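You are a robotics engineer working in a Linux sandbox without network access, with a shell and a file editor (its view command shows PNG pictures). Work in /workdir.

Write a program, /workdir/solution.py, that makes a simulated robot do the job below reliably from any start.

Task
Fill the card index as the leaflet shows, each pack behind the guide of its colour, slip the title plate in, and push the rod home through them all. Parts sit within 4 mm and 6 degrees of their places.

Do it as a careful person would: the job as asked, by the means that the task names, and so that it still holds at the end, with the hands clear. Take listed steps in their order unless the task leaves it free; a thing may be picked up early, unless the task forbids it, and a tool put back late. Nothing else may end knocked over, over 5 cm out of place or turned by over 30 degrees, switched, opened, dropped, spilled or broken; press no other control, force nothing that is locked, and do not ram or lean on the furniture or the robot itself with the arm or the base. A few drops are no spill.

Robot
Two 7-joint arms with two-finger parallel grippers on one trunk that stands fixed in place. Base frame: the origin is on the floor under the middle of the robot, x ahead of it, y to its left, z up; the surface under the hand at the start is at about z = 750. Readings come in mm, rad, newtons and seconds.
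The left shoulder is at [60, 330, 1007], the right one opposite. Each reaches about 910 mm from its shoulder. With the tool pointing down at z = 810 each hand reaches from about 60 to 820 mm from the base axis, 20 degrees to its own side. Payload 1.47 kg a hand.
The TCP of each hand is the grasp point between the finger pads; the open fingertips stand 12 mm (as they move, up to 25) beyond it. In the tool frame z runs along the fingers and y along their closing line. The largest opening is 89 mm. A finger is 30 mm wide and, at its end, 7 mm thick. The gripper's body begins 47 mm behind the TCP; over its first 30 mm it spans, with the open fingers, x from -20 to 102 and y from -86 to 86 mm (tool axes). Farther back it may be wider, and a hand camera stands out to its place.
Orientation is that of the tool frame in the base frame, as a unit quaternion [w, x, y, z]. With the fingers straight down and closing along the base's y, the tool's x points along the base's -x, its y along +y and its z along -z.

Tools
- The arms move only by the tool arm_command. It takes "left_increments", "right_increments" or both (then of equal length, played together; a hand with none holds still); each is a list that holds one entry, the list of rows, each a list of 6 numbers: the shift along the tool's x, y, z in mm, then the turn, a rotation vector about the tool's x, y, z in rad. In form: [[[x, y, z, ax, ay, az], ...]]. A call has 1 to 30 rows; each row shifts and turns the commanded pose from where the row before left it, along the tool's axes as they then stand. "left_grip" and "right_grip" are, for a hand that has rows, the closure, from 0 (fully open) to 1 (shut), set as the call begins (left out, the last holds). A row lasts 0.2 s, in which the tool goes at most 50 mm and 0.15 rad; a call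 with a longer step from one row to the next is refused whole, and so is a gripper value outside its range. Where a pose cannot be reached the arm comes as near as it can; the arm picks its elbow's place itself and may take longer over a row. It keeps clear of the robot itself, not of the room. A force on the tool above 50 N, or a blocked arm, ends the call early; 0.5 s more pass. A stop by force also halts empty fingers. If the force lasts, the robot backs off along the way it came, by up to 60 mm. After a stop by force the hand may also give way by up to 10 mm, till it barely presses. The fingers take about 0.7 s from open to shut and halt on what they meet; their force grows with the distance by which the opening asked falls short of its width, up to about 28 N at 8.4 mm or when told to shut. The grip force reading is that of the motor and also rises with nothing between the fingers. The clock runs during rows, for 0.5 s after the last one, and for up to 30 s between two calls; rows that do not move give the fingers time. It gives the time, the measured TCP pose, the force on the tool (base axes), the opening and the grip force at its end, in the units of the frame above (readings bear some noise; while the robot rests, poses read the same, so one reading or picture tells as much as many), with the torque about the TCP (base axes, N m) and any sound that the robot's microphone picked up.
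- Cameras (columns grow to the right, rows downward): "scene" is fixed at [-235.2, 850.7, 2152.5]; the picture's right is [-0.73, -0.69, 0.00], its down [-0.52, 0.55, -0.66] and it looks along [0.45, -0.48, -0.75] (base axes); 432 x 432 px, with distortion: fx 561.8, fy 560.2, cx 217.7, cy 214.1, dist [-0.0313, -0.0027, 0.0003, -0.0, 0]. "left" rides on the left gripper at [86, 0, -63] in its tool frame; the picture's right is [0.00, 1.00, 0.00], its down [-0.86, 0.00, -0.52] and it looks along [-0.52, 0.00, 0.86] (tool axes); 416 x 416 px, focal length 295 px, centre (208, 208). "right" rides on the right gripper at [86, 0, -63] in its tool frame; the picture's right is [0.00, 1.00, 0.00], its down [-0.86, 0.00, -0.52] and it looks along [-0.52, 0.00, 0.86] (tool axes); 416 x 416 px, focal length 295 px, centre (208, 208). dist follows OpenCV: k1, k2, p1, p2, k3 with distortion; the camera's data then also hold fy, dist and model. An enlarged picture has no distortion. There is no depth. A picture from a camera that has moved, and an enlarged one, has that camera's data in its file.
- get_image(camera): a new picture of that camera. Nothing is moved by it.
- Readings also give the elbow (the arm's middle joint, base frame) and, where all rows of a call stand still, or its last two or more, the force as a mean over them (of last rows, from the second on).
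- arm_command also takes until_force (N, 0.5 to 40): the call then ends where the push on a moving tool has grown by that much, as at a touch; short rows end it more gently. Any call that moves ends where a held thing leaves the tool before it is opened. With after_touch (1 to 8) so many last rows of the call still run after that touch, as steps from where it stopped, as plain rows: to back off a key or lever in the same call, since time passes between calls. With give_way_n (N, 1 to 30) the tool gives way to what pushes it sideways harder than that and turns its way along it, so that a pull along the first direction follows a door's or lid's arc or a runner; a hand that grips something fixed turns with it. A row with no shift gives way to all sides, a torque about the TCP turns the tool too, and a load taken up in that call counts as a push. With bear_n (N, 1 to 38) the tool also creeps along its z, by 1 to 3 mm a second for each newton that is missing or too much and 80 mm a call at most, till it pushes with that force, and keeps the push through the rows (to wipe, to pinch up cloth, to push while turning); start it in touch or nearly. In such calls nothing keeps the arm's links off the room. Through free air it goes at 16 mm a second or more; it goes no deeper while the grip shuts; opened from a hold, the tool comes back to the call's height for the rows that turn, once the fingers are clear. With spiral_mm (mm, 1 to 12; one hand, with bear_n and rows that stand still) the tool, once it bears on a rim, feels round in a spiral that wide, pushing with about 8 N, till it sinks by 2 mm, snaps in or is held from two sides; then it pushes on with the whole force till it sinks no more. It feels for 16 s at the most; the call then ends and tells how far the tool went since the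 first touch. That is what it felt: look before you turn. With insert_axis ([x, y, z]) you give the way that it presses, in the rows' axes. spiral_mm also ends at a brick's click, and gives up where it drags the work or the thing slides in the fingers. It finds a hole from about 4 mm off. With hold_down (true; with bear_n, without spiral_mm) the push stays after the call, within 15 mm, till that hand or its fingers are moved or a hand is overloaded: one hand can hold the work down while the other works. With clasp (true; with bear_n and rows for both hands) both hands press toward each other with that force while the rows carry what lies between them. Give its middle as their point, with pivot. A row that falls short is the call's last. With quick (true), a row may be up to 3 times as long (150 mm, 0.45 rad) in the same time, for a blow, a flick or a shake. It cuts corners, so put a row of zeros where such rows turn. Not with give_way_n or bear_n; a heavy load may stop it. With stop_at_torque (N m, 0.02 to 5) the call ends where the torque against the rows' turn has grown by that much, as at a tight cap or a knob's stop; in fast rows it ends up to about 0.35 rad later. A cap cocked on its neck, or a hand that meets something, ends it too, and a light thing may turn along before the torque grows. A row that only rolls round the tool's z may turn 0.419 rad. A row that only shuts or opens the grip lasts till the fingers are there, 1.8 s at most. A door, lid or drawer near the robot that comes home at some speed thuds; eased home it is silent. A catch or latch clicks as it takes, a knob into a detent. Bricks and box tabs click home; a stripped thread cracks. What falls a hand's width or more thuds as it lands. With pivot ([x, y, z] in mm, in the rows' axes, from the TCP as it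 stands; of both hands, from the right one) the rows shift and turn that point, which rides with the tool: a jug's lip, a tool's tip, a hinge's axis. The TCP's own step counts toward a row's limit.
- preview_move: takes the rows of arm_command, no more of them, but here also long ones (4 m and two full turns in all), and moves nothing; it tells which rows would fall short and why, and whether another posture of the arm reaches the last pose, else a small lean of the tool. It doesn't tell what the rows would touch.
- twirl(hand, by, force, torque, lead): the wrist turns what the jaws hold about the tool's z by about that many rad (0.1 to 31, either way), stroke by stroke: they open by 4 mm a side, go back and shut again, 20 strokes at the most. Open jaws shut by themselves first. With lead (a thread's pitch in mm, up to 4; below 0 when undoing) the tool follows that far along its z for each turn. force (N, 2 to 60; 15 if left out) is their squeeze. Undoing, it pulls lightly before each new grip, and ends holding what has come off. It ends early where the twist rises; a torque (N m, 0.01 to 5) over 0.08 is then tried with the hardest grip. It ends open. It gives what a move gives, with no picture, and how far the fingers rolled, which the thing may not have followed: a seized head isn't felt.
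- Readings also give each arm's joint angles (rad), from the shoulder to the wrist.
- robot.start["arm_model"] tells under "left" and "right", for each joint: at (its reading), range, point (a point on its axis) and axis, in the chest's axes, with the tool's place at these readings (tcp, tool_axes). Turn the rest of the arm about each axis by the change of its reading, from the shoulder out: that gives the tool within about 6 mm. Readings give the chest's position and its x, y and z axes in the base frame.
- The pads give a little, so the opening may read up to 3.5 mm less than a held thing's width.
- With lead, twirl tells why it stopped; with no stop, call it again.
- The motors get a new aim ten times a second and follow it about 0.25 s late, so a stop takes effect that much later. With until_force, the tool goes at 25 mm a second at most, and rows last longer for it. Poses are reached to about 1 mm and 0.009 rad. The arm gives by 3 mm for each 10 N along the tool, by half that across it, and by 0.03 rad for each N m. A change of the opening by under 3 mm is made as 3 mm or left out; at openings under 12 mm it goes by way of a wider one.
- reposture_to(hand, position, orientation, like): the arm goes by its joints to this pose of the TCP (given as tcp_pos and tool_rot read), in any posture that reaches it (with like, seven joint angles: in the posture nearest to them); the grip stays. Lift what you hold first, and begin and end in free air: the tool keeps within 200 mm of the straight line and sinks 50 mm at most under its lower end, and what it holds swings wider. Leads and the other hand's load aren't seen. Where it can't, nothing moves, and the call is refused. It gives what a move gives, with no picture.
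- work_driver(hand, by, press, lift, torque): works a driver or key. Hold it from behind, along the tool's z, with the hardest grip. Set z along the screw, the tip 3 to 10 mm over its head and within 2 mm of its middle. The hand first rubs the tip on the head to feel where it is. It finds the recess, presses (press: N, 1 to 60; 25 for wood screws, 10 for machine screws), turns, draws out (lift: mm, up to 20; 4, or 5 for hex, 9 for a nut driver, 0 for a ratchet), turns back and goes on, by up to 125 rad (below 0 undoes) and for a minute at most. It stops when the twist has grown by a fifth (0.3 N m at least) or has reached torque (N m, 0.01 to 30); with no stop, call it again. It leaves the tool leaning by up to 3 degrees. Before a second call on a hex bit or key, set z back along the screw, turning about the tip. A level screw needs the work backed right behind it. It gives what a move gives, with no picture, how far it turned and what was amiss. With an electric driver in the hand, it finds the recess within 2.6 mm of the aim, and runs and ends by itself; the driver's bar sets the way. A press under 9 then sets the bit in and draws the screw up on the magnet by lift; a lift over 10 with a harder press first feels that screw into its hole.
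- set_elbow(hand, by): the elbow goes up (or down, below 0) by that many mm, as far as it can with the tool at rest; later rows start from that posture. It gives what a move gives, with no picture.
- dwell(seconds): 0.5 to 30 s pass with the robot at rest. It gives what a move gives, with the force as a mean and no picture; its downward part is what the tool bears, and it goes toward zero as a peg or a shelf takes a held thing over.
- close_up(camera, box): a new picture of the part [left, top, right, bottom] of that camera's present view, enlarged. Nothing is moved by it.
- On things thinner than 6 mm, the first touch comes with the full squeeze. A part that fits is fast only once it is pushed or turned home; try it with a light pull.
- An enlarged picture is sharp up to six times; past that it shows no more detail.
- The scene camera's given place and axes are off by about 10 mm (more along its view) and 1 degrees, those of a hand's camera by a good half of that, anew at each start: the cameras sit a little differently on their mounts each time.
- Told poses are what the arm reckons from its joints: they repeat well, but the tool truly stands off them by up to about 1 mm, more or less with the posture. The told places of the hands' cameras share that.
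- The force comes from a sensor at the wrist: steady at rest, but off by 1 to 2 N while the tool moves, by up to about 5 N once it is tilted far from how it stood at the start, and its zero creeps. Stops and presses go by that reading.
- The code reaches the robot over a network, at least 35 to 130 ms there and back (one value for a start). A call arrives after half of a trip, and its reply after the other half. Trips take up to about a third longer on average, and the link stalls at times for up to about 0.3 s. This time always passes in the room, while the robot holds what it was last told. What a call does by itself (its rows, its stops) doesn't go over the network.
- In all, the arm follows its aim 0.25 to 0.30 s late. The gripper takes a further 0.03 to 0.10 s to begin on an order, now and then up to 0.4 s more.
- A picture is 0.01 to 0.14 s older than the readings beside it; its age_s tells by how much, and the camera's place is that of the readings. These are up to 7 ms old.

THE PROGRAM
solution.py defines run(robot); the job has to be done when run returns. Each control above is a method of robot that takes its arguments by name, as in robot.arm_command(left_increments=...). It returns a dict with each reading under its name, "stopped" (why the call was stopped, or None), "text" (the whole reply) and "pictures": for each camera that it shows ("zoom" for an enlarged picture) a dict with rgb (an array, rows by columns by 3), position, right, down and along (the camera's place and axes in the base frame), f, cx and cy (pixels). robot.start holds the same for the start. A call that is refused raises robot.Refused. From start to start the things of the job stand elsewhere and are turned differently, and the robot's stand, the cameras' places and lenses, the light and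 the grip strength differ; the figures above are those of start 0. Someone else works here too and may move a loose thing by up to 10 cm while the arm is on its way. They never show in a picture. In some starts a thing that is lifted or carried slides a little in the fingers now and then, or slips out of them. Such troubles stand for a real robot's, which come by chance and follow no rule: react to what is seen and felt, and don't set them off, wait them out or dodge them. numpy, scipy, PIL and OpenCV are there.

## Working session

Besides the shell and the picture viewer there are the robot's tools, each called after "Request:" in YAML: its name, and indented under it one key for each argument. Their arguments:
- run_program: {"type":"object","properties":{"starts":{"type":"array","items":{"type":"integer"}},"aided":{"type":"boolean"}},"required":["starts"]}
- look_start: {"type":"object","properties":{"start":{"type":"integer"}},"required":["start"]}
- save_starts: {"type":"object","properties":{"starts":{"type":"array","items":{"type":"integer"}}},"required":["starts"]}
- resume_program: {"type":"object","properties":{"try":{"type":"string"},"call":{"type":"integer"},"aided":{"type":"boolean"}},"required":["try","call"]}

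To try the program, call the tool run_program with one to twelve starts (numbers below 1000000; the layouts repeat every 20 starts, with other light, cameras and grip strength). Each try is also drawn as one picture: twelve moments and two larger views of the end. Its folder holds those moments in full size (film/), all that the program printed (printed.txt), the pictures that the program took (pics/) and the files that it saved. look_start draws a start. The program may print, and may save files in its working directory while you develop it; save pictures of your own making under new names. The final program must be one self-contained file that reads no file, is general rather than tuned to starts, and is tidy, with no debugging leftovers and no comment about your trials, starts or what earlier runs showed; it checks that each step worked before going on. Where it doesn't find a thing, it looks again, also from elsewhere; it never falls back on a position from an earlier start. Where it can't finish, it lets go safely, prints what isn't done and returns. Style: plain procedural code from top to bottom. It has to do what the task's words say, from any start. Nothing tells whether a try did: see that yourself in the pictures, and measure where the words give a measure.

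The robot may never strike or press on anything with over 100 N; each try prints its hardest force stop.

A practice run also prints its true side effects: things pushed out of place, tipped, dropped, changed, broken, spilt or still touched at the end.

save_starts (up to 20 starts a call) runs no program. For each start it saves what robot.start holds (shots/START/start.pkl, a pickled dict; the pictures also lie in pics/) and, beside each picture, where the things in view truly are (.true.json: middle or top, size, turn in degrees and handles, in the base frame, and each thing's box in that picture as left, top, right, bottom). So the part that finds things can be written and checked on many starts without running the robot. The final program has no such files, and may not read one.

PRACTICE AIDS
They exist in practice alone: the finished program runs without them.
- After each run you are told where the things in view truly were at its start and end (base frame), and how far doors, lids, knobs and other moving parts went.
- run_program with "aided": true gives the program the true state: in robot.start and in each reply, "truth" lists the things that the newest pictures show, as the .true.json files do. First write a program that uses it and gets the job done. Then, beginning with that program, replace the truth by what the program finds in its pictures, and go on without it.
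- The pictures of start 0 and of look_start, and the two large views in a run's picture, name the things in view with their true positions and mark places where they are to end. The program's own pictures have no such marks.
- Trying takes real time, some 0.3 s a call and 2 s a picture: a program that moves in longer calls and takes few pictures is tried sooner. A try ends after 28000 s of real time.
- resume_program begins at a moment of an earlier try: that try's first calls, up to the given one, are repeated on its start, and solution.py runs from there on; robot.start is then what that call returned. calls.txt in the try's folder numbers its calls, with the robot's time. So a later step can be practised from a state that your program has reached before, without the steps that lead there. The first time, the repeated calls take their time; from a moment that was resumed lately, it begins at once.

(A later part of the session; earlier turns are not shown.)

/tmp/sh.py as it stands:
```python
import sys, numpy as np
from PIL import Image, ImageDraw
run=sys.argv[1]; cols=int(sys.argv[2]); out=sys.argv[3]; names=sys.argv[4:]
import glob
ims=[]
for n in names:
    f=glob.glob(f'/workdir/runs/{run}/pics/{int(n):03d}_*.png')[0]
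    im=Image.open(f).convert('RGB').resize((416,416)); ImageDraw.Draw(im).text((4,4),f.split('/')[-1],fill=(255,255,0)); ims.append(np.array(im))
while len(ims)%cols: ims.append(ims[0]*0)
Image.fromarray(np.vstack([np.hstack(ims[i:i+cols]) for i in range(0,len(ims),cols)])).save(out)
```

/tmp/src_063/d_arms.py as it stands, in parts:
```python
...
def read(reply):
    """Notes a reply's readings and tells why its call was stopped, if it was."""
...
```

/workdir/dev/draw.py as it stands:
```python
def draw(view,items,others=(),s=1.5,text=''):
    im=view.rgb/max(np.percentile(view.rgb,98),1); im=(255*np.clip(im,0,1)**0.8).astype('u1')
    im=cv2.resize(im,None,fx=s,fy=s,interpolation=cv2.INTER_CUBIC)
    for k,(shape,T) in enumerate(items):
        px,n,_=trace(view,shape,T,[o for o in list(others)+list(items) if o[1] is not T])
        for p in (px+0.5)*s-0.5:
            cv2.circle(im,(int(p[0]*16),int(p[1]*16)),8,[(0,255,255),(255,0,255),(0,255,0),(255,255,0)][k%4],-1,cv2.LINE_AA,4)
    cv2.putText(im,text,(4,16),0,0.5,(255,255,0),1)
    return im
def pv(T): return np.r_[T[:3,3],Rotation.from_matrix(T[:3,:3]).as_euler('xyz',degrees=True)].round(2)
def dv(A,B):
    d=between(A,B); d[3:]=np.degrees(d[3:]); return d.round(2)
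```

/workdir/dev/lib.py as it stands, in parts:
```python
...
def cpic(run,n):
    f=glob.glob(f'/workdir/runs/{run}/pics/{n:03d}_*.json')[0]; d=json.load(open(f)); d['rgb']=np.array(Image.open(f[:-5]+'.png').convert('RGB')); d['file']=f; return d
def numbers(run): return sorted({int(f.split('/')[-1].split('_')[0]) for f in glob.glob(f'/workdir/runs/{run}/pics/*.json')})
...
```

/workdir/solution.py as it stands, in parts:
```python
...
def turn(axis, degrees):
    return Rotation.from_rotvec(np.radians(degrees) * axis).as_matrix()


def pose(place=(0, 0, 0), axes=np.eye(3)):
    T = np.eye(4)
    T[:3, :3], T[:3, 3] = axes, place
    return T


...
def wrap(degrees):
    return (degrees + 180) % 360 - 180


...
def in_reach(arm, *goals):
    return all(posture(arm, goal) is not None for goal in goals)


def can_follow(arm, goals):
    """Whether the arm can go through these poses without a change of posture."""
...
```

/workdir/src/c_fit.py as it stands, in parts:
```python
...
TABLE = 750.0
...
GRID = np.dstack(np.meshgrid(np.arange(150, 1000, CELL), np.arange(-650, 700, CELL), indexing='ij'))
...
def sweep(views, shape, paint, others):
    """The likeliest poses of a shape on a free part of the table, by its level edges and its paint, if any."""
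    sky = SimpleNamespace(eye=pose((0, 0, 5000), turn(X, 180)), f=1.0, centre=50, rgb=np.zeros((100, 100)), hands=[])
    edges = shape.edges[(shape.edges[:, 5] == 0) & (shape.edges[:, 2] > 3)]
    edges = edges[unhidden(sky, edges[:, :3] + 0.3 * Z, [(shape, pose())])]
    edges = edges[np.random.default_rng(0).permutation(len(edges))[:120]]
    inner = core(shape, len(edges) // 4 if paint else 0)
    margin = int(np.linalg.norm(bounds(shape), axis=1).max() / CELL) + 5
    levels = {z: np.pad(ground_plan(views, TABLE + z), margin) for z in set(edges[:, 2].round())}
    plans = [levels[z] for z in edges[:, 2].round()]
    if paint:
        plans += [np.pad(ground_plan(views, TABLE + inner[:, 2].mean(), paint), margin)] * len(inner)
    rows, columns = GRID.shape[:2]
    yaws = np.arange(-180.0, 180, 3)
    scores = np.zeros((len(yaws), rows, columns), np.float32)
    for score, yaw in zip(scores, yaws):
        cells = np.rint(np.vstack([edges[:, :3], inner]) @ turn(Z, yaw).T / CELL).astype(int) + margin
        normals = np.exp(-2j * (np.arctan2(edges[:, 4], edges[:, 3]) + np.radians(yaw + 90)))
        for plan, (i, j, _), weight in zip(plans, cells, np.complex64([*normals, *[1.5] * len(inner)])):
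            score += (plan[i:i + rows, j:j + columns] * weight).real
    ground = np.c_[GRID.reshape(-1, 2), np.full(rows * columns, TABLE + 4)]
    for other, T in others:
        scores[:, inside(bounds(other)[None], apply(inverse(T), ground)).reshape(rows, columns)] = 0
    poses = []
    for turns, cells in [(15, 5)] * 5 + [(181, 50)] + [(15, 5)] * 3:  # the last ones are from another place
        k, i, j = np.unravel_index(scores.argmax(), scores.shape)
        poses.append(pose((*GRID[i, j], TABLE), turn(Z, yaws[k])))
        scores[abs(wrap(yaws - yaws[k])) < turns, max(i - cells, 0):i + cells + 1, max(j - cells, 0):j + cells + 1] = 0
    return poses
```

```bash
cd /workdir && cat src/f3_regrip.py
```

```text
# ---------------------------------------------------------------- taking up a part that has fallen

def rod_grip(y, roll, depth):
    """The tool's pose on the rod, with the fingertips this far past its axis."""
    return pose((0, y, 0), turn(Y, roll) @ pointing(90)) @ pose((depth - FINGERTIP) * Z)


def grips_on(item):
    """The ways to hold a thing, each as the tool's pose on it, the width between the jaws, and how awkward it is."""
    if item is rod:
        return [(rod_grip(y, roll, depth), ROD_WIDTH, -y / 60 - depth / 4)
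                for y, roll, depth in product((-44, -60, -76), range(0, 360, 15), (7, 5, 3))]
    width, thickness, height = np.ptp(item.shape.blocks[0], axis=0)
    grips = [(grip, thickness, 0) for grip in item.grips]
    for share, heading, edge in product((-1.3, -1, -0.5, 0, 0.5, 1, 1.3), (0, 180), (0, 90, 180, 270)):
        along, out = (height, width) if edge % 180 else (width, height)
        middle, x, overhang = pose(height / 2 * Z, turn(Y, edge)), share * (along / 2 - 15), abs(share) > 1
        for lean, depth in product(range(-60, 61, 20), (11, 6)):
            grip = middle @ pose((x, 0, out / 2 - depth), pointing(heading, lean)) @ pose(-FINGERTIP * Z)
            grips.append((grip, thickness, 0.2 + 0.4 * abs(share) + abs(lean) / 100 + (depth < 11) + overhang))
        for lean, depth in product((-25, 0, 25) if out < 80 and not overhang else (), (9.5, min(thickness + 0.5, 7))):
            pinch = pose((x, 0, thickness / 2 - depth), pointing(heading, lean))
            grip = middle @ pose(axes=turn(X, 90 if edge < 180 else -90)) @ pinch @ pose(-fingertip(out) * Z)
            in_the_way = 1 - min(abs(grip[0, 3] - item.grips[0][0, 3]) / 50, 1)
            if gap(hand_shape(out + 2, whole=False), grip, [(item.shape, pose())]) > 0.5:
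                grips.append((grip, out, 1.2 - depth / 10 + abs(lean) / 60 + 0.5 * in_the_way))
    return grips


def release_height(part, grip):
    """How high in the case the part's foot is when the fingertips are as low as they may go."""
    tips = apply(grip, [(-15, 0, FINGERTIP), (15, 0, FINGERTIP)])[:, 2].min()
    return max(part.lowest - tips, part.seat[2, 3] + 0.7)


def fileable(part, grip, arm=None):
    """Whether a part that is held like this can be lowered well into its slot; given an arm, also by that arm."""
    height = release_height(part, grip)
    if grip[2, 2] > -0.7 or height > part.rim - 15:
        return False
    low = upright(case.local) @ pose((0, part.seat[1, 3], height)) @ grip
    clear = gap(hand_shape(part.thickness + 9), low, [(loaded(case), upright(case.local))]) > 1
    return clear and (arm is None or in_reach(arm, low, shifted(low, (CARRY - height) * Z)))


def aloft(arm, tool):
    """The tool, turned as it is, high up and drawn in toward the robot."""
    return pose((*(tool[:2, 3] + (400, 100 * arm.side)) / 2, 1050), tool[:3, :3])


def way_in(goal):
    """Tool poses down to a place before the goal, and on along the fingers."""
    start = goal @ pose(-45 * Z)
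    return [shifted(start, up * Z) for up in (80, 50, 25, 0)] + [goal @ pose(-back * Z) for back in (30, 15, 0)]


def plan_pick(item, skews):
    """The way to take up a fallen thing with the fewest changes of hand, or None.

    A skew is a shift and a tilt of the fingers against the thing, which it follows as they shut.
    Fingers that bear on the table rock least if they shut across the arm's reach."""
    T, solids, random, options = where(item), scenery(), np.random.default_rng(item.tries), []
    top = [(SimpleNamespace(blocks=block(table.edge, 2000, -2000, 2000, 0, TABLE - 2)[None]), pose())]
    for (grip, width, awkward), spare, (shift, tilt) in product(grips_on(item), (14, 7), skews):
        skew = pose(FINGERTIP * Z + shift * Y, turn(X, tilt)) @ pose(-FINGERTIP * Z)
        goal, opening = T @ grip @ skew, min(width + spare, 89)
        if goal[2, 2] > 0 or (tilt and (width > 20 or spare < 14)) or gap(hand_shape(opening), goal, top) < 0:
            continue
        if sum((abs(grip - bad)[:3, 2:] < (0.4, 15)).all() for bad in item.bad_grips) > 1:
            continue
        room = gap(hand_shape(opening), goal, solids)
        for arm in [] if room < 1 else [RIGHT] if item is rod else [LEFT, RIGHT]:
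            changes = 0 if item is rod or fileable(item, grip) else 2 if grip[2, 2] < -0.35 else 1
            stance = 1.5 * goal[2, 2] - 0.3 * goal[0, 2] - arm.side * goal[1, 3] / 500 + abs(tilt) / 15
            outward = goal[:2, 3] - arm.points[0, :2]
            rocking = at_table(goal, width) * (outward @ goal[:2, 1]) ** 2 / (outward @ outward)
            cost = changes + awkward + stance + rocking + 3 / room + 0.2 * item.tries * random.random()
            plan = SimpleNamespace(arm=arm, grip=grip, skew=skew, width=width, opening=opening)
            options.append((cost, changes, plan))
    for _, changes, plan in sorted(options, key=lambda option: option[0]):
        way = way_in(T @ plan.grip @ plan.skew)
        if (all(gap(hand_shape(plan.opening), tool, solids) > 1 for tool in way)
                and gap(hand_shape(plan.width), way[-1], scenery(item)) > -0.5
                and (changes or item is rod or fileable(item, plan.grip, plan.arm))
                and can_follow(plan.arm, [aloft(plan.arm, way[0]), *way[::3], shifted(way[-1], 90 * Z)])):
            return plan
    return None


def laid_flat(part, T):
    """The nearest pose in which the part lies flat on the table."""
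    middle = part.shape.blocks[0].mean(0)
    level = Rotation.align_vectors(np.sign(T[2, 1]) * Z, T[:3, 1])[0].as_matrix() @ T[:3, :3]
    return pose((*apply(T, middle)[:2], TABLE + part.thickness / 2), level) @ pose(-middle)


def drags(item):
    """Free straight ways over the table for a lying thing, to where there is room to take it; the best come first."""
    T, others, middle = where(item), scenery(item), item.shape.blocks[0].mean(0)
    flat = laid_flat(item, T)
    hands = [(hand_shape(width + 7), flat @ grip) for grip, width, _ in grips_on(item)
             if (flat @ grip)[2, 2] < -0.99 and (flat @ grip)[0, 0] < 0]
    tight, options = min(gap(item.shape, T, others), 0) - 2, []
    for angle in range(0, 360, 15):
        for length in range(15, 241, 15):
            way = length * turn(Z, angle) @ X
            inward = apply(flat, middle)[0] + way[0] - table.edge
            if gap(item.shape, shifted(T, way), others) < tight:
                break
            if length >= 30 and 25 < inward < 330 and gap(item.shape, shifted(flat, way), others) > 0:
                room = max(gap(hand, shifted(tool, way), others) for hand, tool in hands)
                options.append((length / 8 - min(room, 25), way))
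    return [way for _, way in sorted(options, key=lambda option: option[0])]


def plan_drag(item):
    """The arm, and the poses of its shut fingers at both ends of a drag; or None."""
    T, others = where(item), scenery(item)
    if item is rod or abs(T[2, 1]) < 0.6:
        return None
    tilts = [np.eye(3), turn(X, 20), turn(X, -20), turn(Y, 20), turn(Y, -20)]
    touches = [pose(apply(T, item.shape.blocks[0].mean(0) + x * X), tilt @ pointing(heading)) @ pose(-FINGERTIP * Z)
               for tilt, x, heading in product(tilts, (0, 12, -12), (180, 90, 270, 135, 225))]
    touches = [tool for tool in touches if gap(hand_shape(0), tool, others) > 3]
    arms = (LEFT, RIGHT) if T[1, 3] > case.local[1, 3] else (RIGHT, LEFT)
    for way, tool in product(drags(item)[:20], touches):
        if all(gap(hand_shape(0), shifted(tool, part * way), others) > 3 for part in np.linspace(1, 0, 8)):
            for arm in arms:
                if can_follow(arm, [aloft(arm, tool), shifted(tool, 130 * Z), tool, shifted(tool, way)]):
                    return arm, tool, shifted(tool, way)
    return None


def drag(item, arm, start, end):
    """Draws a lying thing over the table, with the shut fingers on its face."""
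    rest(arm.other)
    swing(arm, aloft(arm, start))
    set_jaws(arm, 0)
    move(arm, shifted(start, 130 * Z), shifted(start, 35 * Z), pace=20)
    lose(item)
    item.bad_grips.clear()
    glide(arm, shifted(start, -5 * Z), pace=3, until_force=2)
    if arm.tool[2, 3] < start[2, 3] + 15:
        glide(arm, shifted(arm.aim, (end - start)[:3, 3]), pace=4, bear_n=4)
    rise(arm)


def pick_up(item):
    """Takes a fallen thing up as it lies; where there is no room for that, draws it clear first or comes in askew."""
    plan = plan_pick(item, [(0, 0)])
    if plan is None:
        pull = plan_drag(item)
        if pull:
            drag(item, *pull)
            raise Trouble(f'the {item.name} had to be drawn clear')
        plan = plan_pick(item, np.random.default_rng(item.tries).uniform(-1, 1, (14, 2)) * (3, 40))
    if plan is None:
        raise Trouble(f'there is no room to take the {item.name}')
    arm, way = plan.arm, way_in(where(item) @ plan.grip @ plan.skew)
    rest(arm.other)
    swing(arm, aloft(arm, way[0]))
    set_jaws(arm, plan.opening)
    move(arm, way[0], way[3], pace=20)
    T, share = fit([look(arm)], item.shape, where(item), spread(1, 1, 1, 0.5, 0.5, 0.5), scenery(item))
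    lose(item)
    if share < 0.35:
        raise Trouble(f'the {item.name} has shifted')
    if item is not rod and max(apart(T, laid_flat(item, T))) < 2.5:
        T = laid_flat(item, T)
    item.bad_grips.append(plan.grip)
    grasp(arm, item, T @ plan.grip @ plan.skew, plan.grip, 16, plan.width)
    out = Z - T[:3, 1] * T[2, 1] * (item is not rod and abs(T[2, 1]) < 0.5)
    glide(arm, shifted(arm.aim, 25 * out), pace=4)
    set_jaws(arm, 0)
    if not holds(arm, plan.width):
        set_jaws(arm, plan.opening)
        lose(item)
        raise Trouble(f'the {item.name} did not come up')
    move(arm, shifted(arm.aim, 25 * out), shifted(arm.aim, 25 * out + 40 * Z), pace=8)
    item.bad_grips.clear()


def second_grips(part):
    """Grips by the faces that are free for the other hand, first those that are fit for filing."""
    giver, held, options = part.base, inverse(part.local), []
    for grip, width, awkward in grips_on(part):
        room = gap(hand_shape(width + 14), grip, [(hand_shape(giver.opening + 14), held)])
        if width == part.thickness and room > 6 and held[:3, 2] @ grip[:3, 2] < 0.35:
            changes = 0 if fileable(part, grip, giver.other) else 6 if grip[2, 2] < -0.35 else 3
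            options.append((changes + awkward + 10 / room, grip))
    return [grip for _, grip in sorted(options, key=lambda option: option[0])]


def meetings(part):
    """Pairs of a grip for the other hand and a pose of the part in which to pass it, the best first.

    A hold by the edges bears little travel, so such a part is offered right above where it is."""
    giver, held, grips = part.base, inverse(part.local), second_grips(part)
    if giver.opening > part.thickness + 5:
        T = shifted(where(part), max(930 - corners(part)[:, 2].mean(), 0) * Z)
        yield from ((grip, T) for grip in grips if (T @ grip)[1, 2] * giver.side > 0.2)
    for grip, y in product(grips, (case.local[1, 3] + 130 * giver.side, 0)):
        facing = Rotation.align_vectors(-giver.side * Y, (held - grip)[:3, 2])[0].as_matrix()
        middle = (max(470, table.edge + 110), y, 990)
        places = [pose(middle, turn(Y, angle) @ facing) @ pose(-bounds(part.shape).mean(0))
                  for angle in range(0, 360, 20)]
        yield from ((grip, T) for T in sorted(places, key=lambda T: (T @ (held + grip))[:3, 2] @ (-0.3, 0, 1)))


def plan_handover(part):
    """The other hand's grip, and the poses of the giving hand and of the taking one before it closes in."""
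    giver = part.base
    for grip, T in meetings(part):
        offer, ready = T @ inverse(part.local), T @ grip @ pose(-125 * Z)
        ready[2, 3] = max(ready[2, 3], 990)
        if max(offer[2, 2], ready[2, 2]) < 0.1 and in_reach(giver, offer) and can_follow(giver.other, [ready, T @ grip]):
            return grip, offer, ready
    raise Trouble(f'the {part.name} cannot be passed from hand to hand')


def hand_over(part):
    """Passes a part to the other hand, for a better grip."""
    giver, taker = part.base, part.base.other
    grip, offer, ready = plan_handover(part)
    rest(taker)
    if apart(giver.tool, offer)[1] < 2:
        move(giver, offer, pace=10)
    else:
        carry(giver, offer)
    swing(taker, ready)
    set_jaws(taker, part.thickness + 14)
    for distance, slack in ((100, 3), (40, 1)):
        move(taker, where(part) @ grip @ pose(-distance * Z), pace=15)
        T, share = fit([look(giver), look(taker)], part.shape, where(part), slack * spread(1, 1, 1, 1, 1, 1))
        if share < 0.4:
            move(taker, taker.aim @ pose(-80 * Z))
            raise Trouble(f'the {part.name} is not seen in the fingers')
        put(part, T, giver)
    grasp(taker, part, T @ grip, grip, 16, part.thickness)
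    set_jaws(giver, giver.opening + 14)
    move(giver, giver.aim @ pose(-100 * Z), pace=15)
    rest(giver)


def carry(arm, goal):
    """Takes a held thing high over the table to a pose that may be turned any way."""
    stopped = glide(arm, aloft(arm, arm.aim), pace=20)
    if stopped not in (None, 'out of reach'):
        raise Trouble(f'the {arm.name} hand did not get there ({stopped})')
    swing(arm, goal)
```

```bash
cd /workdir && cat runs/063_start561/printed.txt; awk '{printf "%s:%s ",$1,substr($4,1,3)} NR%1000==0{print ""}' runs/063_start561/calls.txt | cut -c1-10 >/dev/null; python3 - <<'EOF'
exec(open('/workdir/dev/lib.py').read())
run='063_start561'
for n in numbers(run):
    if 170<n<330:
        d=cpic(run,n); print(n,d['file'].split('_')[-1][:-5],np.array(d['position']).round(),end=' | ')
EOF
```

```text
Trouble: the green pack does not sink to its seat
The card index is filled.
178 right [ 608. -342. 1008.] | 181 right [ 610. -343.  953.] | 190 right [ 630. -123. 1039.] | 192 zoom [ 229.   -0. 1028.] | 196 right [ 630. -139.  977.] | 198 zoom [ 229.   -0. 1028.] | 207 zoom [ 229.   -0. 1028.] | 217 left [648. 306. 990.] | 220 left [647. 308. 935.] | 230 left [ 616.  -90. 1022.] | 232 zoom [ 238.   -2. 1022.] | 236 left [616. -99. 961.] | 239 zoom [ 238.   -2. 1022.] | 248 zoom [ 238.   -2. 1022.] | 256 zoom [ 238.   -2. 1022.] | 263 zoom [ 238.   -2. 1022.] | 274 right [ 558. -174. 1095.] | 277 right [ 682.  -14. 1140.] | 281 right [ 583.  164. 1103.] | 284 right [ 392.  126. 1033.] | 291 right [ 588. -370. 1008.] | 294 right [ 591. -371.  953.] | 305 right [ 602. -109. 1040.] | 307 zoom [ 227.   -1. 1028.] | 311 right [ 602. -127.  978.] | 313 zoom [ 227.   -1. 1028.] | 323 zoom [ 227.   -1. 1028.] | 
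```

```bash
cd /workdir && python3 /tmp/sh.py 063_start561 4 v/a.png 232 236 239 248 256 263 291 323; sed -n 240,266p runs/063_start561/calls.txt | tr '\n' ';'
```

```text
240 389.4 s get_image;241 391.6 s reposture_to;242 392.6 s dwell;243 392.6 s get_image;244 394.6 s reposture_to;245 395.6 s dwell;246 395.7 s get_image;247 397.7 s reposture_to;248 398.7 s dwell;249 398.8 s get_image;250 401.4 s reposture_to;251 402.5 s reposture_to;252 406.6 s reposture_to;253 407.9 s arm_command;254 409.1 s arm_command;255 410.1 s dwell;256 410.2 s get_image;257 411.5 s arm_command;258 412.5 s dwell;259 412.6 s get_image;260 413.6 s arm_command;261 415.2 s arm_command;262 416.8 s arm_command;263 418.6 s arm_command;264 419.9 s arm_command;265 421.5 s arm_command;266 425.7 s arm_command;
```

View /workdir/v/a.png

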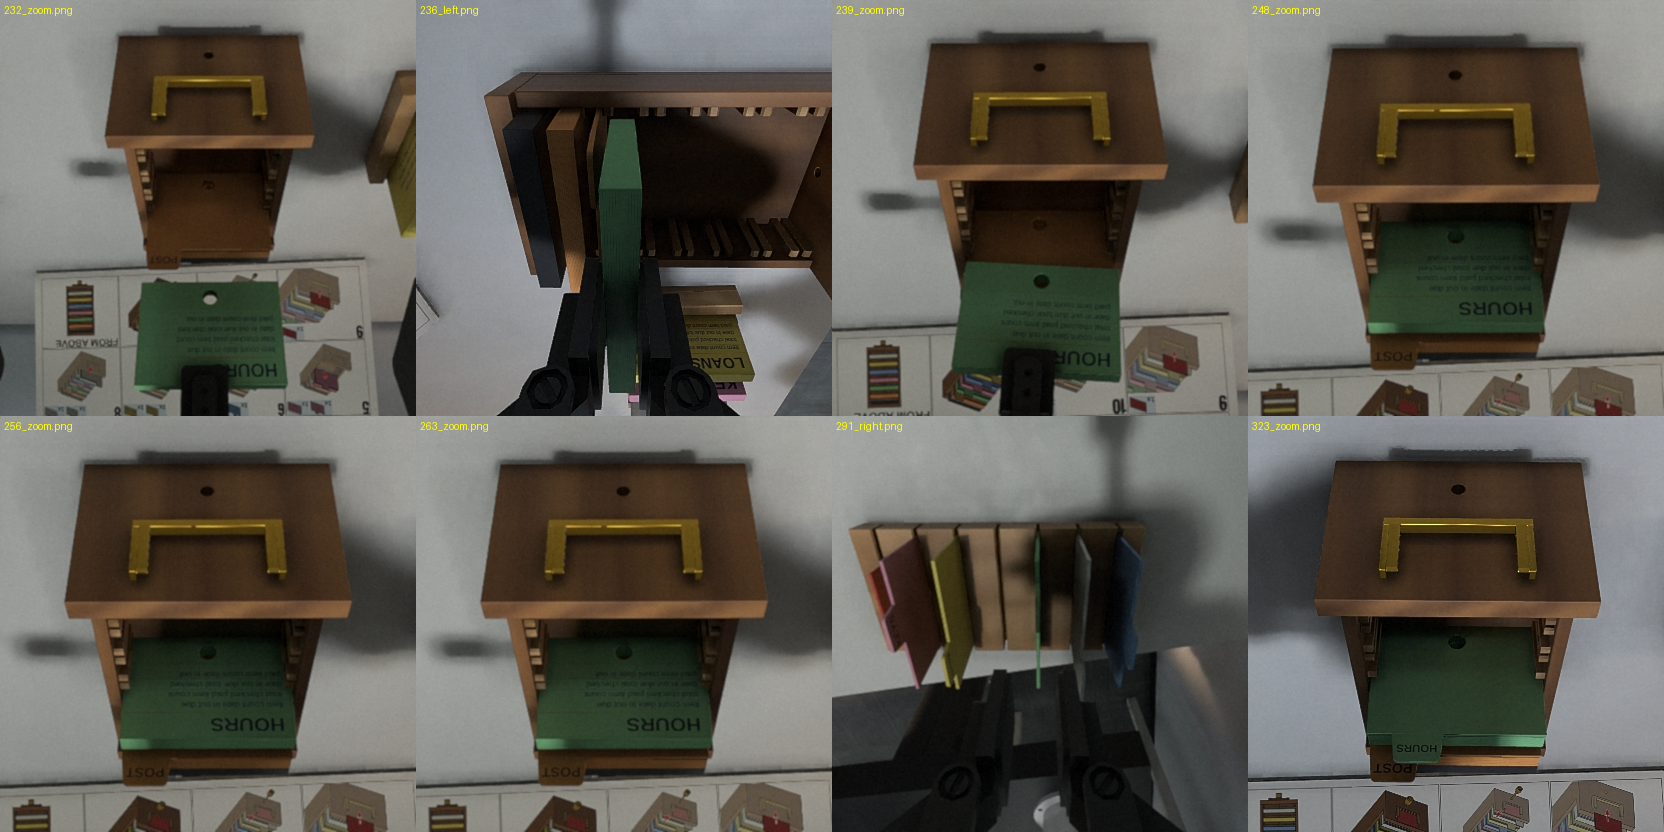

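```bash
cd /workdir && python3 - <<'EOF'
s=open('src/f3_regrip.py').read()
old="""        if max(offer[2, 2], ready[2, 2]) < 0.1 and in_reach(giver, offer) and can_follow(giver.other, [ready, T @ grip]):
"""
new="""        from_above = max(offer[2, 2], ready[2, 2]) < 0.1
        if from_above and in_reach(giver, offer) and can_follow(giver.other, [ready, T @ grip]):
"""
assert old in s
open('src/f3_regrip.py','w').write(s.replace(old,new))
s=open('src/c_fit.py').read()
old=s[s.index("    poses = []\n    for turns, cells"):]
new='''    poses = []
    for angle, wide in [(15, 5)] * 5 + [(181, 50)] + [(15, 5)] * 3:  # six at the best place, three at another
        k, i, j = np.unravel_index(scores.argmax(), scores.shape)
        poses.append(pose((*GRID[i, j], TABLE), turn(Z, yaws[k])))
        scores[abs(wrap(yaws - yaws[k])) < angle, max(i - wide, 0):i + wide + 1, max(j - wide, 0):j + wide + 1] = 0
    return poses
'''
open('src/c_fit.py','w').write(s.replace(old,new))
EOF
dev/mk.sh; awk 'length>120{print FILENAME": "FNR}' solution.py; python3 -m pyflakes solution.py 2>&1 | head; python3 -c "import ast;ast.parse(open('solution.py').read())"; grep -n "open(\|pickle\|log(" solution.py | grep -v np.log; wc -l solution.py; cp solution.py /tmp/final_072.py; rm -rf /tmp/src_072; cp -r src /tmp/src_072; cat src/g_case.py src/i_rod.py
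```

```text
1832 solution.py
python3.13: No module named pyflakes
1832 solution.py


# ---------------------------------------------------------------- turning the case to face the robot

CASE_MIDDLE = np.array([0, 104, 0])


def outline(item):
    """Points along the edge of a thing's footprint."""
    a, b, d, c = corners(item)[::2, :2]
    return np.vstack([np.linspace(p, q, 24) for p, q in ((a, b), (b, c), (c, d), (d, a))])


def clearance(places, points, half_width, y0, y1):
    """For each (x, y, yaw) of the case: the gap between the points and a rectangle in its frame."""
    offsets = (points @ (1, 1j) - (places[:, :2] @ (1, 1j))[:, None]) * np.exp(-1j * np.radians(places[:, 2:]))
    dx, dy = abs(offsets.real) - half_width, abs(offsets.imag - (y0 + y1) / 2) - (y1 - y0) / 2
    return (np.hypot(np.maximum(dx, 0), np.maximum(dy, 0)) + np.minimum(np.maximum(dx, dy), 0)).min(1)


def work_place():
    """A pose for the case between the stands, in reach of both hands, with room in front for the rod."""
    stands = np.vstack([outline(rack), outline(sorter)])
    everything = np.vstack([stands, outline(stop), outline(rod), outline(cradle)])
    wanted = max(table.edge + 90, 380)
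    places = np.array(list(product(np.arange(max(table.edge + 10, 380), wanted + 31, 10),
                                   np.arange(-160, 161, 8), np.arange(-110, -69, 5))), float)
    room = np.minimum(clearance(places, everything, 62, -6, 214), clearance(places, stands, 25, -260, 0))
    merit = np.minimum(room, 45) - abs(places - (wanted, 0, -90)) @ (0.2, 0.05, 0.3)
    for arm, rearmost in ((LEFT, 170j), (RIGHT, 37 + 162j)):
        hand = places[:, :2] @ (1, 1j) + np.exp(1j * np.radians(places[:, 2])) * rearmost
        merit -= 2 * np.maximum(abs(hand - arm.points[0, :2] @ (1, 1j)) - 670, 0)
    if room[merit.argmax()] < 8:
        raise Trouble('there is no room to turn the case')
    x, y, yaw = places[merit.argmax()]
    return pose((x, y, TABLE), turn(Z, yaw))


def case_route(start, goal, pivot, angle, step=30):
    """Poses of the case on the table's level: to the pivot, round its middle there, and on to the goal."""
    a, b = apply(start, CASE_MIDDLE), apply(goal, CASE_MIDDLE)
    turning = [(pivot, part) for part in np.linspace(0, angle, int(abs(angle) / step) + 2)]
    stages = [(a, 0), ((a + pivot) / 2, 0), *turning, ((pivot + b) / 2, angle), (b, angle)]
    return [pose(place, turn(Z, yaw_of(start) + part)) @ pose(-CASE_MIDDLE) for place, part in stages]


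def turning_places(start, goal, angle):
    """Where and how high to turn the case: low down where there is most room, or else over the other things."""
    everything = np.vstack([outline(item) for item in (rack, sorter, stop, rod, cradle)])
    middle, options = apply(goal, CASE_MIDDLE), []
    for x, y in product(range(140, 231, 15), range(-80, 81, 16)):
        pivot = np.array([table.edge + x, middle[1] + y, TABLE])
        places = np.array([(*T[:2, 3], yaw_of(T)) for T in case_route(start, goal, pivot, angle, 10)])
        room = clearance(places, everything, 62, -6, 214).min()
        options.append((min(room, 40) - np.linalg.norm(pivot - middle) / 20, room, pivot))
    _, room, pivot = max(options, key=lambda option: option[0])
    return [(pivot, 35 if room > 20 else CARRY), (middle, CARRY)]


def plan_turn(goal):
    """The arm, its hold on a side wall, the way round, the pivot and the height that turn the case most easily."""
    start, options = upright(case.local), []
    short = wrap(yaw_of(goal) - yaw_of(start))
    for angle in (short, short - 360 * np.sign(short)):
        for (pivot, height), arm, wall, heading, lean in product(turning_places(start, goal, angle), (LEFT, RIGHT),
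                                                                 (54.5, -54.5), (90, 270), (0, -15)):
            grip = pose((wall, 103.6, 54), pointing(heading, lean))
            x, y, _ = (start @ grip)[:3, 3]
            room = min(gap(hand_shape(36), T @ grip, scenery(case)) for T in (start, goal))
            effort = np.hypot(x - 60, y - 330 * arm.side) + x + 2 * abs(angle) + 5 * abs(lean) + 3 * height
            options.append((effort - 20 * min(room, 20), arm, grip, angle, pivot, height))
    for _, arm, grip, angle, pivot, height in sorted(options, key=lambda option: option[0]):
        route = case_route(start, goal, pivot, angle)
        if can_follow(arm, [shifted(T @ grip, height * Z) for T in route] + [goal @ grip]):
            return arm, grip, [shifted(T, height * Z) for T in route[1:]]
    raise Trouble('the case is out of reach')


def turn_case():
    """Sets the empty case down with its front toward the robot."""
    if case.base is not None:
        let_go(case.base)
        locate(case)
    goal = work_place()
    arm, grip, route = plan_turn(goal)
    rest(arm.other)
    swing(arm, drawn_in(arm, shifted(case.local @ grip, 200 * Z)))
    set_jaws(arm, 36)
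    for height in (130, 55):
        move(arm, drawn_in(arm, shifted(upright(case.local) @ grip, height * Z)))
        track(look(arm))
    start = upright(case.local)
    grasp(arm, case, start @ grip, grip, 32, 13.6)
    lifted = shifted(start, (route[0][2, 3] - TABLE) * Z)
    move(arm, *[T @ grip for T in (lifted, *route, shifted(goal, 35 * Z))], pace=20)
    glide(arm, goal @ grip, pace=4, until_force=9)
    set_jaws(arm, 36)
    put(case, goal)
    rise(arm)
    track(look(arm))
    rest(arm)


# ---------------------------------------------------------------- the rod

HOLE = 20.0
ROD_TIP = 117.5
ROD_HOME = 212.5
ROD_GRIP = -44.0


def rod_at(depth, height=0.0):
    """The rod's pose in line with the holes, its tip this far into the case."""
    return upright(case.local) @ pose((0, depth - ROD_TIP, HOLE + height))


def fetch_rod(arm):
    T = where(rod)
    for tilt in (0, 10, 20, 30):
        grip = rod_grip(ROD_GRIP, -tilt, 7)
        if in_reach(arm, shifted(T @ grip, 25 * X), shifted(T @ grip, (10, 0, 190))):
            break
    rest(arm.other)
    swing(arm, drawn_in(arm, shifted(T @ grip, 190 * Z)))
    set_jaws(arm, 17)
    for height in (170, 55):
        move(arm, drawn_in(arm, shifted(upright(T) @ grip, height * Z)))
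        T, share = fit([look(arm)], ROD, T, spread(3, 3, 0.5, 0.2, 0.01, 1))
        if share < 0.42:
            look_again(rod)
    grasp(arm, rod, upright(T) @ grip, grip, 18, ROD_WIDTH)


def side_view(arm, lean):
    target = apply(case.local, (0, -15, HOLE))
    glide(arm, aimed(arm, target, pointing(yaw_of(case.local), lean), 340))
    return look_on(arm, apply(case.local, [(0, -200, HOLE), (60, 130, 0), (-60, 130, 90)]))


def bring_rod(arm):
    """Turns the held rod, knob toward the robot, and brings its tip before the front hole."""
    down = rod.local[2, :3]
    rod.local = rod.local @ pose(axes=turn(Y, np.degrees(np.arctan2(-down[0], -down[2]))))
    move(arm, shifted(arm.aim, 20 * Z), pace=8)
    move(arm, shifted(arm.aim, max(TABLE + CARRY + 15 - corners(rod)[:, 2].min() - 6, 0) * Z), pace=25)
    first, pivot = yaw_of(where(rod)), (max(440, table.edge + 150), -230, TABLE + CARRY + 15)
    short = wrap(yaw_of(case.local) - first)
    for angle in (short, short - 360 * np.sign(short)):
        turning = [pose(pivot, turn(Z, first + part)) @ pose(-ROD_GRIP * Y)
                   for part in np.linspace(0, angle, 6) if abs(angle) > 45]
        route = [T @ inverse(rod.local) for T in (*turning, rod_at(-25, 115), rod_at(-25, 40))]
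        if can_follow(arm, [drawn_in(arm, arm.aim), *route]):
            break
    else:
        carry(arm, aloft(arm, route[-1]))
        route = route[-2:]
    move(arm, *route, pace=28)
    if glide(arm, rod_at(-16) @ inverse(rod.local), pace=5, until_force=5):
        raise Trouble('the rod met something before the case')


def enter_rod(arm):
    """Lines the rod up by views from the side and from above, and feeds it in as far as the fingers can go."""
    away = pose((450, case.local[1, 3] + 300, 1080), pointing(-90))
    swing(arm.other, away)
    for attempt in range(5):
        views = [side_view(arm.other, lean) for lean in (-10, 24)]
        move(arm.other, away)
        T, share = fit(views, ROD, where(rod), spread(1.5, 3, 3, 2, 0.01, 0.5), scenery(rod))
        if share < 0.45:
            raise Trouble('the rod is not seen in the fingers')
        put(rod, T, arm)
        move(arm, rod_at(-14) @ inverse(rod.local), rod_at(-8) @ inverse(rod.local), pace=5)
        if attempt > 0:
            if not glide(arm, rod_at(128) @ inverse(rod.local), pace=3, until_force=3):
                break
            move(arm, rod_at(-12) @ inverse(rod.local), pace=4)
    else:
        raise Trouble('the rod does not go through the holes')
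    set_jaws(arm, 20)
    put(rod, rod_at(128), case)
    move(arm, shifted(arm.aim, 40 * Z), pace=20)


def pusher(depth, height=0.0):
    """The tool pose whose shut fingers touch the knob of a rod that is in by this depth."""
    return rod_at(depth, height) @ pose((0, -ROD_TIP - 15, FINGERTIP - 11), pointing(90))


def push_rod(arm):
    """Pushes on the knob, too gently to shift the case, till the collar is seen to bear on it.

    The knob's weight can raise the tip against a hole's rim, so a further push begins by nudging the knob up."""
    set_jaws(arm, 0)
    for attempt in range(3):
        depth = rod.local[1, 3] + ROD_TIP
        move(arm, pusher(depth - 12, 40))
        if glide(arm, pusher(depth - 12), pace=5, until_force=5):
            raise Trouble('the fingers met something behind the rod')
        if attempt > 0:
            move(arm, pusher(depth, -2), pusher(depth + 2 + attempt, 3), pusher(depth - 4), pace=2)
        glide(arm, pusher(ROD_HOME + 1.5), pace=3, until_force=2.5)
        reached = apply(inverse(case.local) @ arm.tool, -15 * X)[1] + 2 * ROD_TIP
        move(arm, pusher(reached - 15), pusher(reached - 90, 40), pace=20)
        away = arm.other.aim
        view = side_view(arm.other, 30)
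        move(arm.other, away)
        T, share = fit([view], ROD, rod_at(min(reached, ROD_HOME)), spread(1, 3, 1, 0.2, 0.01, 0.2), scenery(rod))
        if share > 0.45:
            put(rod, T, case)
            if rod.local[1, 3] + ROD_TIP > ROD_HOME - 1.2:
                return
    raise Trouble('the rod does not go home')


def thread_rod(rod):
    arm = RIGHT
    check_hold(rod)
    if where(rod) is None:
        seek(rod)
    if rod.base is not case:
        if rod.base is cradle:
            fetch_rod(arm)
        elif not in_hand(rod):
            pick_up(rod)
        bring_rod(arm)
        enter_rod(arm)
    push_rod(arm)
```

Request:
run_program:
  starts: [566,567,569,570,571,572]

```text
start 566: the program ran to its end; ended at 1244 s after 809 calls; force stops 0; side effects: none; picture: runs/072_start566/film.png
truly, at the start (base frame, mm): index case middle [441.0, -33.0, 794.0], turned 124.0 degrees; index pack middle [329.0, 288.0, 795.0], turned 8.0 degrees; tab guide middle [366.0, -359.0, 805.0], turned -19.0 degrees; index pack middle [344.0, 181.0, 795.0], turned 8.0 degrees; tab guide middle [397.0, -268.0, 805.0], turned -19.0 degrees; index pack middle [318.0, 359.0, 795.0], turned 8.0 degrees; tab guide middle [355.0, -389.0, 805.0], turned -19.0 degrees; index pack middle [339.0, 217.0, 795.0], turned 8.0 degrees; tab guide middle [407.0, -238.0, 805.0], turned -19.0 degrees; index pack middle [324.0, 324.0, 795.0], turned 8.0 degrees; tab guide middle [376.0, -329.0, 805.0], turned -19.0 degrees; index pack middle [334.0, 252.0, 795.0], turned 8.0 degrees; tab guide middle [386.0, -299.0, 805.0], turned -19.0 degrees; back stop middle [520.0, 372.0, 785.0], turned -23.0 degrees; title plate middle [417.0, -208.0, 778.0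], turned -19.0 degrees; brass rod middle [570.0, -279.0, 770.0], turned -16.0 degrees
truly, at the end (base frame, mm): index case middle [483.0, -1.0, 794.0], turned -91.0 degrees; index pack middle [413.0, 0.0, 795.0], turned -91.0 degrees; tab guide middle [399.0, 0.0, 805.0], turned -91.0 degrees; index pack middle [441.0, -1.0, 795.0], turned -91.0 degrees; tab guide middle [427.0, 0.0, 805.0], turned -91.0 degrees; index pack middle [469.0, -1.0, 795.0], turned -91.0 degrees; tab guide middle [455.0, -2.0, 805.0], turned -91.0 degrees; index pack middle [497.0, -1.0, 795.0], turned -91.0 degrees; tab guide middle [483.0, -2.0, 805.0], turned -91.0 degrees; index pack middle [525.0, -2.0, 795.0], turned -91.0 degrees; tab guide middle [511.0, -2.0, 805.0], turned -91.0 degrees; index pack middle [553.0, -2.0, 795.0], turned -91.0 degrees; tab guide middle [539.0, -2.0, 805.0], turned -91.0 degrees; back stop middle [573.0, -2.0, 793.0], turned -91.0 degrees; title plate middle [378.0, 0.0, 819.0], turned -91.0 degrees; brass rod middle [475.0, -2.0, 769.0], turned -91.0 degrees
Trouble: the right hand did not get there (stopped in row 5 (right hand): the held thing left the tool; the commanded pose is now the measured one)
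The card index is filled.

start 567: the program ran to its end; ended at 1279 s after 793 calls; force stops 0; side effects: none; picture: runs/072_start567/film.png
truly, at the start (base frame, mm): index case middle [625.0, 120.0, 794.0], turned 107.0 degrees; index pack middle [534.0, 484.0, 795.0], turned 1.0 degrees; tab guide middle [554.0, -201.0, 805.0], turned 10.0 degrees; index pack middle [535.0, 376.0, 795.0], turned 1.0 degrees; tab guide middle [538.0, -107.0, 805.0], turned 10.0 degrees; index pack middle [533.0, 556.0, 795.0], turned 1.0 degrees; tab guide middle [560.0, -233.0, 805.0], turned 10.0 degrees; index pack middle [535.0, 412.0, 795.0], turned 1.0 degrees; tab guide middle [532.0, -75.0, 805.0], turned 10.0 degrees; index pack middle [534.0, 520.0, 795.0], turned 1.0 degrees; tab guide middle [549.0, -170.0, 805.0], turned 10.0 degrees; index pack middle [535.0, 448.0, 795.0], turned 1.0 degrees; tab guide middle [543.0, -138.0, 805.0], turned 10.0 degrees; back stop middle [805.0, 373.0, 785.0], turned 39.0 degrees; title plate middle [527.0, -43.0, 778.0], turned 10.0 degrees; brass rod middle [719.0, -125.0, 770.0], turned 8.0 degrees
truly, at the end (base frame, mm): index case middle [544.0, 96.0, 794.0], turned -91.0 degrees; index pack middle [475.0, 96.0, 795.0], turned -90.0 degrees; tab guide middle [461.0, 96.0, 805.0], turned -91.0 degrees; index pack middle [503.0, 96.0, 795.0], turned -90.0 degrees; tab guide middle [489.0, 96.0, 805.0], turned -91.0 degrees; index pack middle [531.0, 97.0, 795.0], turned -91.0 degrees; tab guide middle [517.0, 97.0, 805.0], turned -91.0 degrees; index pack middle [559.0, 96.0, 795.0], turned -91.0 degrees; tab guide middle [545.0, 97.0, 805.0], turned -91.0 degrees; index pack middle [587.0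, 96.0, 795.0], turned -91.0 degrees; tab guide middle [573.0, 97.0, 805.0], turned -91.0 degrees; index pack middle [615.0, 96.0, 795.0], turned -91.0 degrees; tab guide middle [601.0, 96.0, 805.0], turned -91.0 degrees; back stop middle [634.0, 95.0, 793.0], turned -91.0 degrees; title plate middle [440.0, 97.0, 819.0], turned -91.0 degrees; brass rod middle [537.0, 97.0, 769.0], turned -91.0 degrees
Trouble: the left hand did not get there (stopped in row 6 (left hand): the held thing left the tool; the commanded pose is now the measured one)
Trouble: the left hand did not get there (stopped in row 5 (left hand): the held thing left the tool; the commanded pose is now the measured one)
Trouble: the left hand did not get there (stopped in row 4 (left hand): the held thing left the tool; the commanded pose is now the measured one)
The card index is filled.

start 569: the program ran to its end; ended at 1007 s after 647 calls; force stops 0; side effects: none; picture: runs/072_start569/film.png
truly, at the start (base frame, mm): index case middle [506.0, 116.0, 794.0], turned 158.0 degrees; index pack middle [374.0, 408.0, 795.0], turned 18.0 degrees; tab guide middle [327.0, -278.0, 805.0], turned -28.0 degrees; index pack middle [407.0, 305.0, 795.0], turned 18.0 degrees; tab guide middle [372.0, -194.0, 805.0], turned -28.0 degrees; index pack middle [351.0, 476.0, 795.0], turned 18.0 degrees; tab guide middle [312.0, -307.0, 805.0], turned -28.0 degrees; index pack middle [396.0, 339.0, 795.0], turned 18.0 degrees; tab guide middle [387.0, -165.0, 805.0], turned -28.0 degrees; index pack middle [363.0, 442.0, 795.0], turned 18.0 degrees; tab guide middle [342.0, -250.0, 805.0], turned -28.0 degrees; index pack middle [385.0, 374.0, 795.0], turned 18.0 degrees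; tab guide middle [357.0, -222.0, 805.0], turned -28.0 degrees; back stop middle [545.0, 275.0, 785.0], turned 1.0 degrees; title plate middle [402.0, -137.0, 778.0], turned -28.0 degrees; brass rod middle [598.0, -275.0, 770.0], turned 26.0 degrees
truly, at the end (base frame, mm): index case middle [483.0, 12.0, 794.0], turned -91.0 degrees; index pack middle [413.0, 12.0, 795.0], turned -91.0 degrees; tab guide middle [399.0, 14.0, 805.0], turned -91.0 degrees; index pack middle [441.0, 13.0, 795.0], turned -91.0 degrees; tab guide middle [427.0, 13.0, 805.0], turned -91.0 degrees; index pack middle [469.0, 13.0, 795.0], turned -91.0 degrees; tab guide middle [455.0, 13.0, 805.0], turned -91.0 degrees; index pack middle [498.0, 13.0, 795.0], turned -91.0 degrees; tab guide middle [483.0, 12.0, 805.0], turned -91.0 degrees; index pack middle [526.0, 11.0, 795.0], turned -91.0 degrees; tab guide middle [512.0, 12.0, 805.0], turned -91.0 degrees; index pack middle [553.0, 12.0, 795.0], turned -91.0 degrees; tab guide middle [540.0, 12.0, 805.0], turned -91.0 degrees; back stop middle [573.0, 12.0, 793.0], turned -91.0 degrees; title plate middle [378.0, 14.0, 819.0], turned -91.0 degrees; brass rod middle [475.0, 13.0, 769.0], turned -91.0 degrees
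The card index is filled.

start 570: the program ran to its end; ended at 1026 s after 654 calls; force stops 0; side effects: none; picture: runs/072_start570/film.png
truly, at the start (base frame, mm): index case middle [594.0, -15.0, 794.0], turned -92.0 degrees; index pack middle [512.0, 291.0, 795.0], turned 11.0 degrees; tab guide middle [602.0, -364.0, 805.0], turned 35.0 degrees; index pack middle [532.0, 185.0, 795.0], turned 11.0 degrees; tab guide middle [548.0, -285.0, 805.0], turned 35.0 degrees; index pack middle [499.0, 362.0, 795.0], turned 11.0 degrees; tab guide middle [620.0, -391.0, 805.0], turned 35.0 degrees; index pack middle [525.0, 220.0, 795.0], turned 11.0 degrees; tab guide middle [529.0, -259.0, 805.0], turned 35.0 degrees; index pack middle [505.0, 326.0, 795.0], turned 11.0 degrees; tab guide middle [584.0, -338.0, 805.0], turned 35.0 degrees; index pack middle [519.0, 255.0, 795.0], turned 11.0 degrees; tab guide middle [566.0, -312.0, 805.0], turned 35.0 degrees; back stop middle [738.0, 263.0, 785.0], turned -19.0 degrees; title plate middle [511.0, -233.0, 778.0], turned 35.0 degrees; brass rod middle [737.0, -241.0, 770.0], turned -1.0 degrees
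truly, at the end (base frame, mm): index case middle [574.0, -4.0, 794.0], turned -90.0 degrees; index pack middle [504.0, -4.0, 795.0], turned -90.0 degrees; tab guide middle [490.0, -3.0, 805.0], turned -90.0 degrees; index pack middle [532.0, -4.0, 795.0], turned -90.0 degrees; tab guide middle [518.0, -4.0, 805.0], turned -90.0 degrees; index pack middle [560.0, -3.0, 795.0], turned -90.0 degrees; tab guide middle [546.0, -4.0, 805.0], turned -90.0 degrees; index pack middle [588.0, -4.0, 795.0], turned -90.0 degrees; tab guide middle [574.0, -5.0, 805.0], turned -90.0 degrees; index pack middle [616.0, -3.0, 795.0], turned -90.0 degrees; tab guide middle [602.0, -3.0, 805.0], turned -90.0 degrees; index pack middle [644.0, -3.0, 795.0], turned -90.0 degrees; tab guide middle [630.0, -3.0, 805.0], turned -90.0 degrees; back stop middle [664.0, -4.0, 793.0], turned -90.0 degrees; title plate middle [469.0, -3.0, 819.0], turned -90.0 degrees; brass rod middle [566.0, -3.0, 769.0], turned -90.0 degrees
The card index is filled.

start 571: the program ran to its end; ended at 1081 s after 661 calls; force stops 0; side effects: none; picture: runs/072_start571/film.png
truly, at the start (base frame, mm): index case middle [672.0, -26.0, 794.0], turned -34.0 degrees; index pack middle [518.0, 346.0, 795.0], turned 32.0 degrees; tab guide middle [477.0, -214.0, 805.0], turned 4.0 degrees; index pack middle [574.0, 254.0, 795.0], turned 32.0 degrees; tab guide middle [471.0, -118.0, 805.0], turned 4.0 degrees; index pack middle [480.0, 407.0, 795.0], turned 32.0 degrees; tab guide middle [480.0, -246.0, 805.0], turned 4.0 degrees; index pack middle [556.0, 284.0, 795.0], turned 32.0 degrees; tab guide middle [469.0, -86.0, 805.0], turned 4.0 degrees; index pack middle [499.0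, 376.0, 795.0], turned 32.0 degrees; tab guide middle [475.0, -182.0, 805.0], turned 4.0 degrees; index pack middle [537.0, 315.0, 795.0], turned 32.0 degrees; tab guide middle [473.0, -150.0, 805.0], turned 4.0 degrees; back stop middle [721.0, 202.0, 785.0], turned -40.0 degrees; title plate middle [467.0, -55.0, 778.0], turned 4.0 degrees; brass rod middle [793.0, -325.0, 770.0], turned -2.0 degrees
truly, at the end (base frame, mm): index case middle [571.0, 66.0, 794.0], turned -99.0 degrees; index pack middle [503.0, 78.0, 795.0], turned -99.0 degrees; tab guide middle [489.0, 79.0, 805.0], turned -99.0 degrees; index pack middle [530.0, 73.0, 795.0], turned -99.0 degrees; tab guide middle [516.0, 75.0, 805.0], turned -99.0 degrees; index pack middle [558.0, 69.0, 795.0], turned -99.0 degrees; tab guide middle [544.0, 70.0, 805.0], turned -99.0 degrees; index pack middle [586.0, 65.0, 795.0], turned -99.0 degrees; tab guide middle [572.0, 67.0, 805.0], turned -99.0 degrees; index pack middle [614.0, 60.0, 795.0], turned -99.0 degrees; tab guide middle [600.0, 62.0, 805.0], turned -99.0 degrees; index pack middle [641.0, 56.0, 795.0], turned -99.0 degrees; tab guide middle [627.0, 57.0, 805.0], turned -99.0 degrees; back stop middle [660.0, 52.0, 793.0], turned -99.0 degrees; title plate middle [468.0, 84.0, 819.0], turned -99.0 degrees; brass rod middle [563.0, 66.0, 769.0], turned -100.0 degrees
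The card index is filled.

start 572: the program ran to its end; ended at 1051 s after 659 calls; force stops 0; side effects: none; picture: runs/072_start572/film.png
truly, at the start (base frame, mm): index case middle [634.0, -3.0, 794.0], turned -89.0 degrees; index pack middle [598.0, 350.0, 795.0], turned 8.0 degrees; tab guide middle [671.0, -377.0, 805.0], turned 24.0 degrees; index pack middle [614.0, 243.0, 795.0], turned 8.0 degrees; tab guide middle [632.0, -289.0, 805.0], turned 24.0 degrees; index pack middle [587.0, 421.0, 795.0], turned 8.0 degrees; tab guide middle [684.0, -406.0, 805.0], turned 24.0 degrees; index pack middle [609.0, 279.0, 795.0], turned 8.0 degrees; tab guide middle [619.0, -260.0, 805.0], turned 24.0 degrees; index pack middle [593.0, 386.0, 795.0], turned 8.0 degrees; tab guide middle [658.0, -347.0, 805.0], turned 24.0 degrees; index pack middle [603.0, 314.0, 795.0], turned 8.0 degrees; tab guide middle [645.0, -318.0, 805.0], turned 24.0 degrees; back stop middle [869.0, 300.0, 785.0], turned -18.0 degrees; title plate middle [606.0, -230.0, 778.0], turned 24.0 degrees; brass rod middle [780.0, -335.0, 770.0], turned 0.0 degrees
truly, at the end (base frame, mm): index case middle [585.0, 23.0, 794.0], turned -90.0 degrees; index pack middle [516.0, 23.0, 795.0], turned -90.0 degrees; tab guide middle [501.0, 23.0, 805.0], turned -90.0 degrees; index pack middle [544.0, 23.0, 795.0], turned -90.0 degrees; tab guide middle [529.0, 23.0, 805.0], turned -90.0 degrees; index pack middle [571.0, 24.0, 795.0], turned -90.0 degrees; tab guide middle [558.0, 23.0, 805.0], turned -90.0 degrees; index pack middle [600.0, 24.0, 795.0], turned -90.0 degrees; tab guide middle [586.0, 24.0, 805.0], turned -90.0 degrees; index pack middle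 [628.0, 24.0, 795.0], turned -90.0 degrees; tab guide middle [614.0, 24.0, 805.0], turned -90.0 degrees; index pack middle [655.0, 24.0, 795.0], turned -90.0 degrees; tab guide middle [642.0, 24.0, 805.0], turned -90.0 degrees; back stop middle [675.0, 25.0, 793.0], turned -90.0 degrees; title plate middle [480.0, 23.0, 819.0], turned -89.0 degrees; brass rod middle [577.0, 24.0, 769.0], turned -90.0 degrees
The card index is filled.
```

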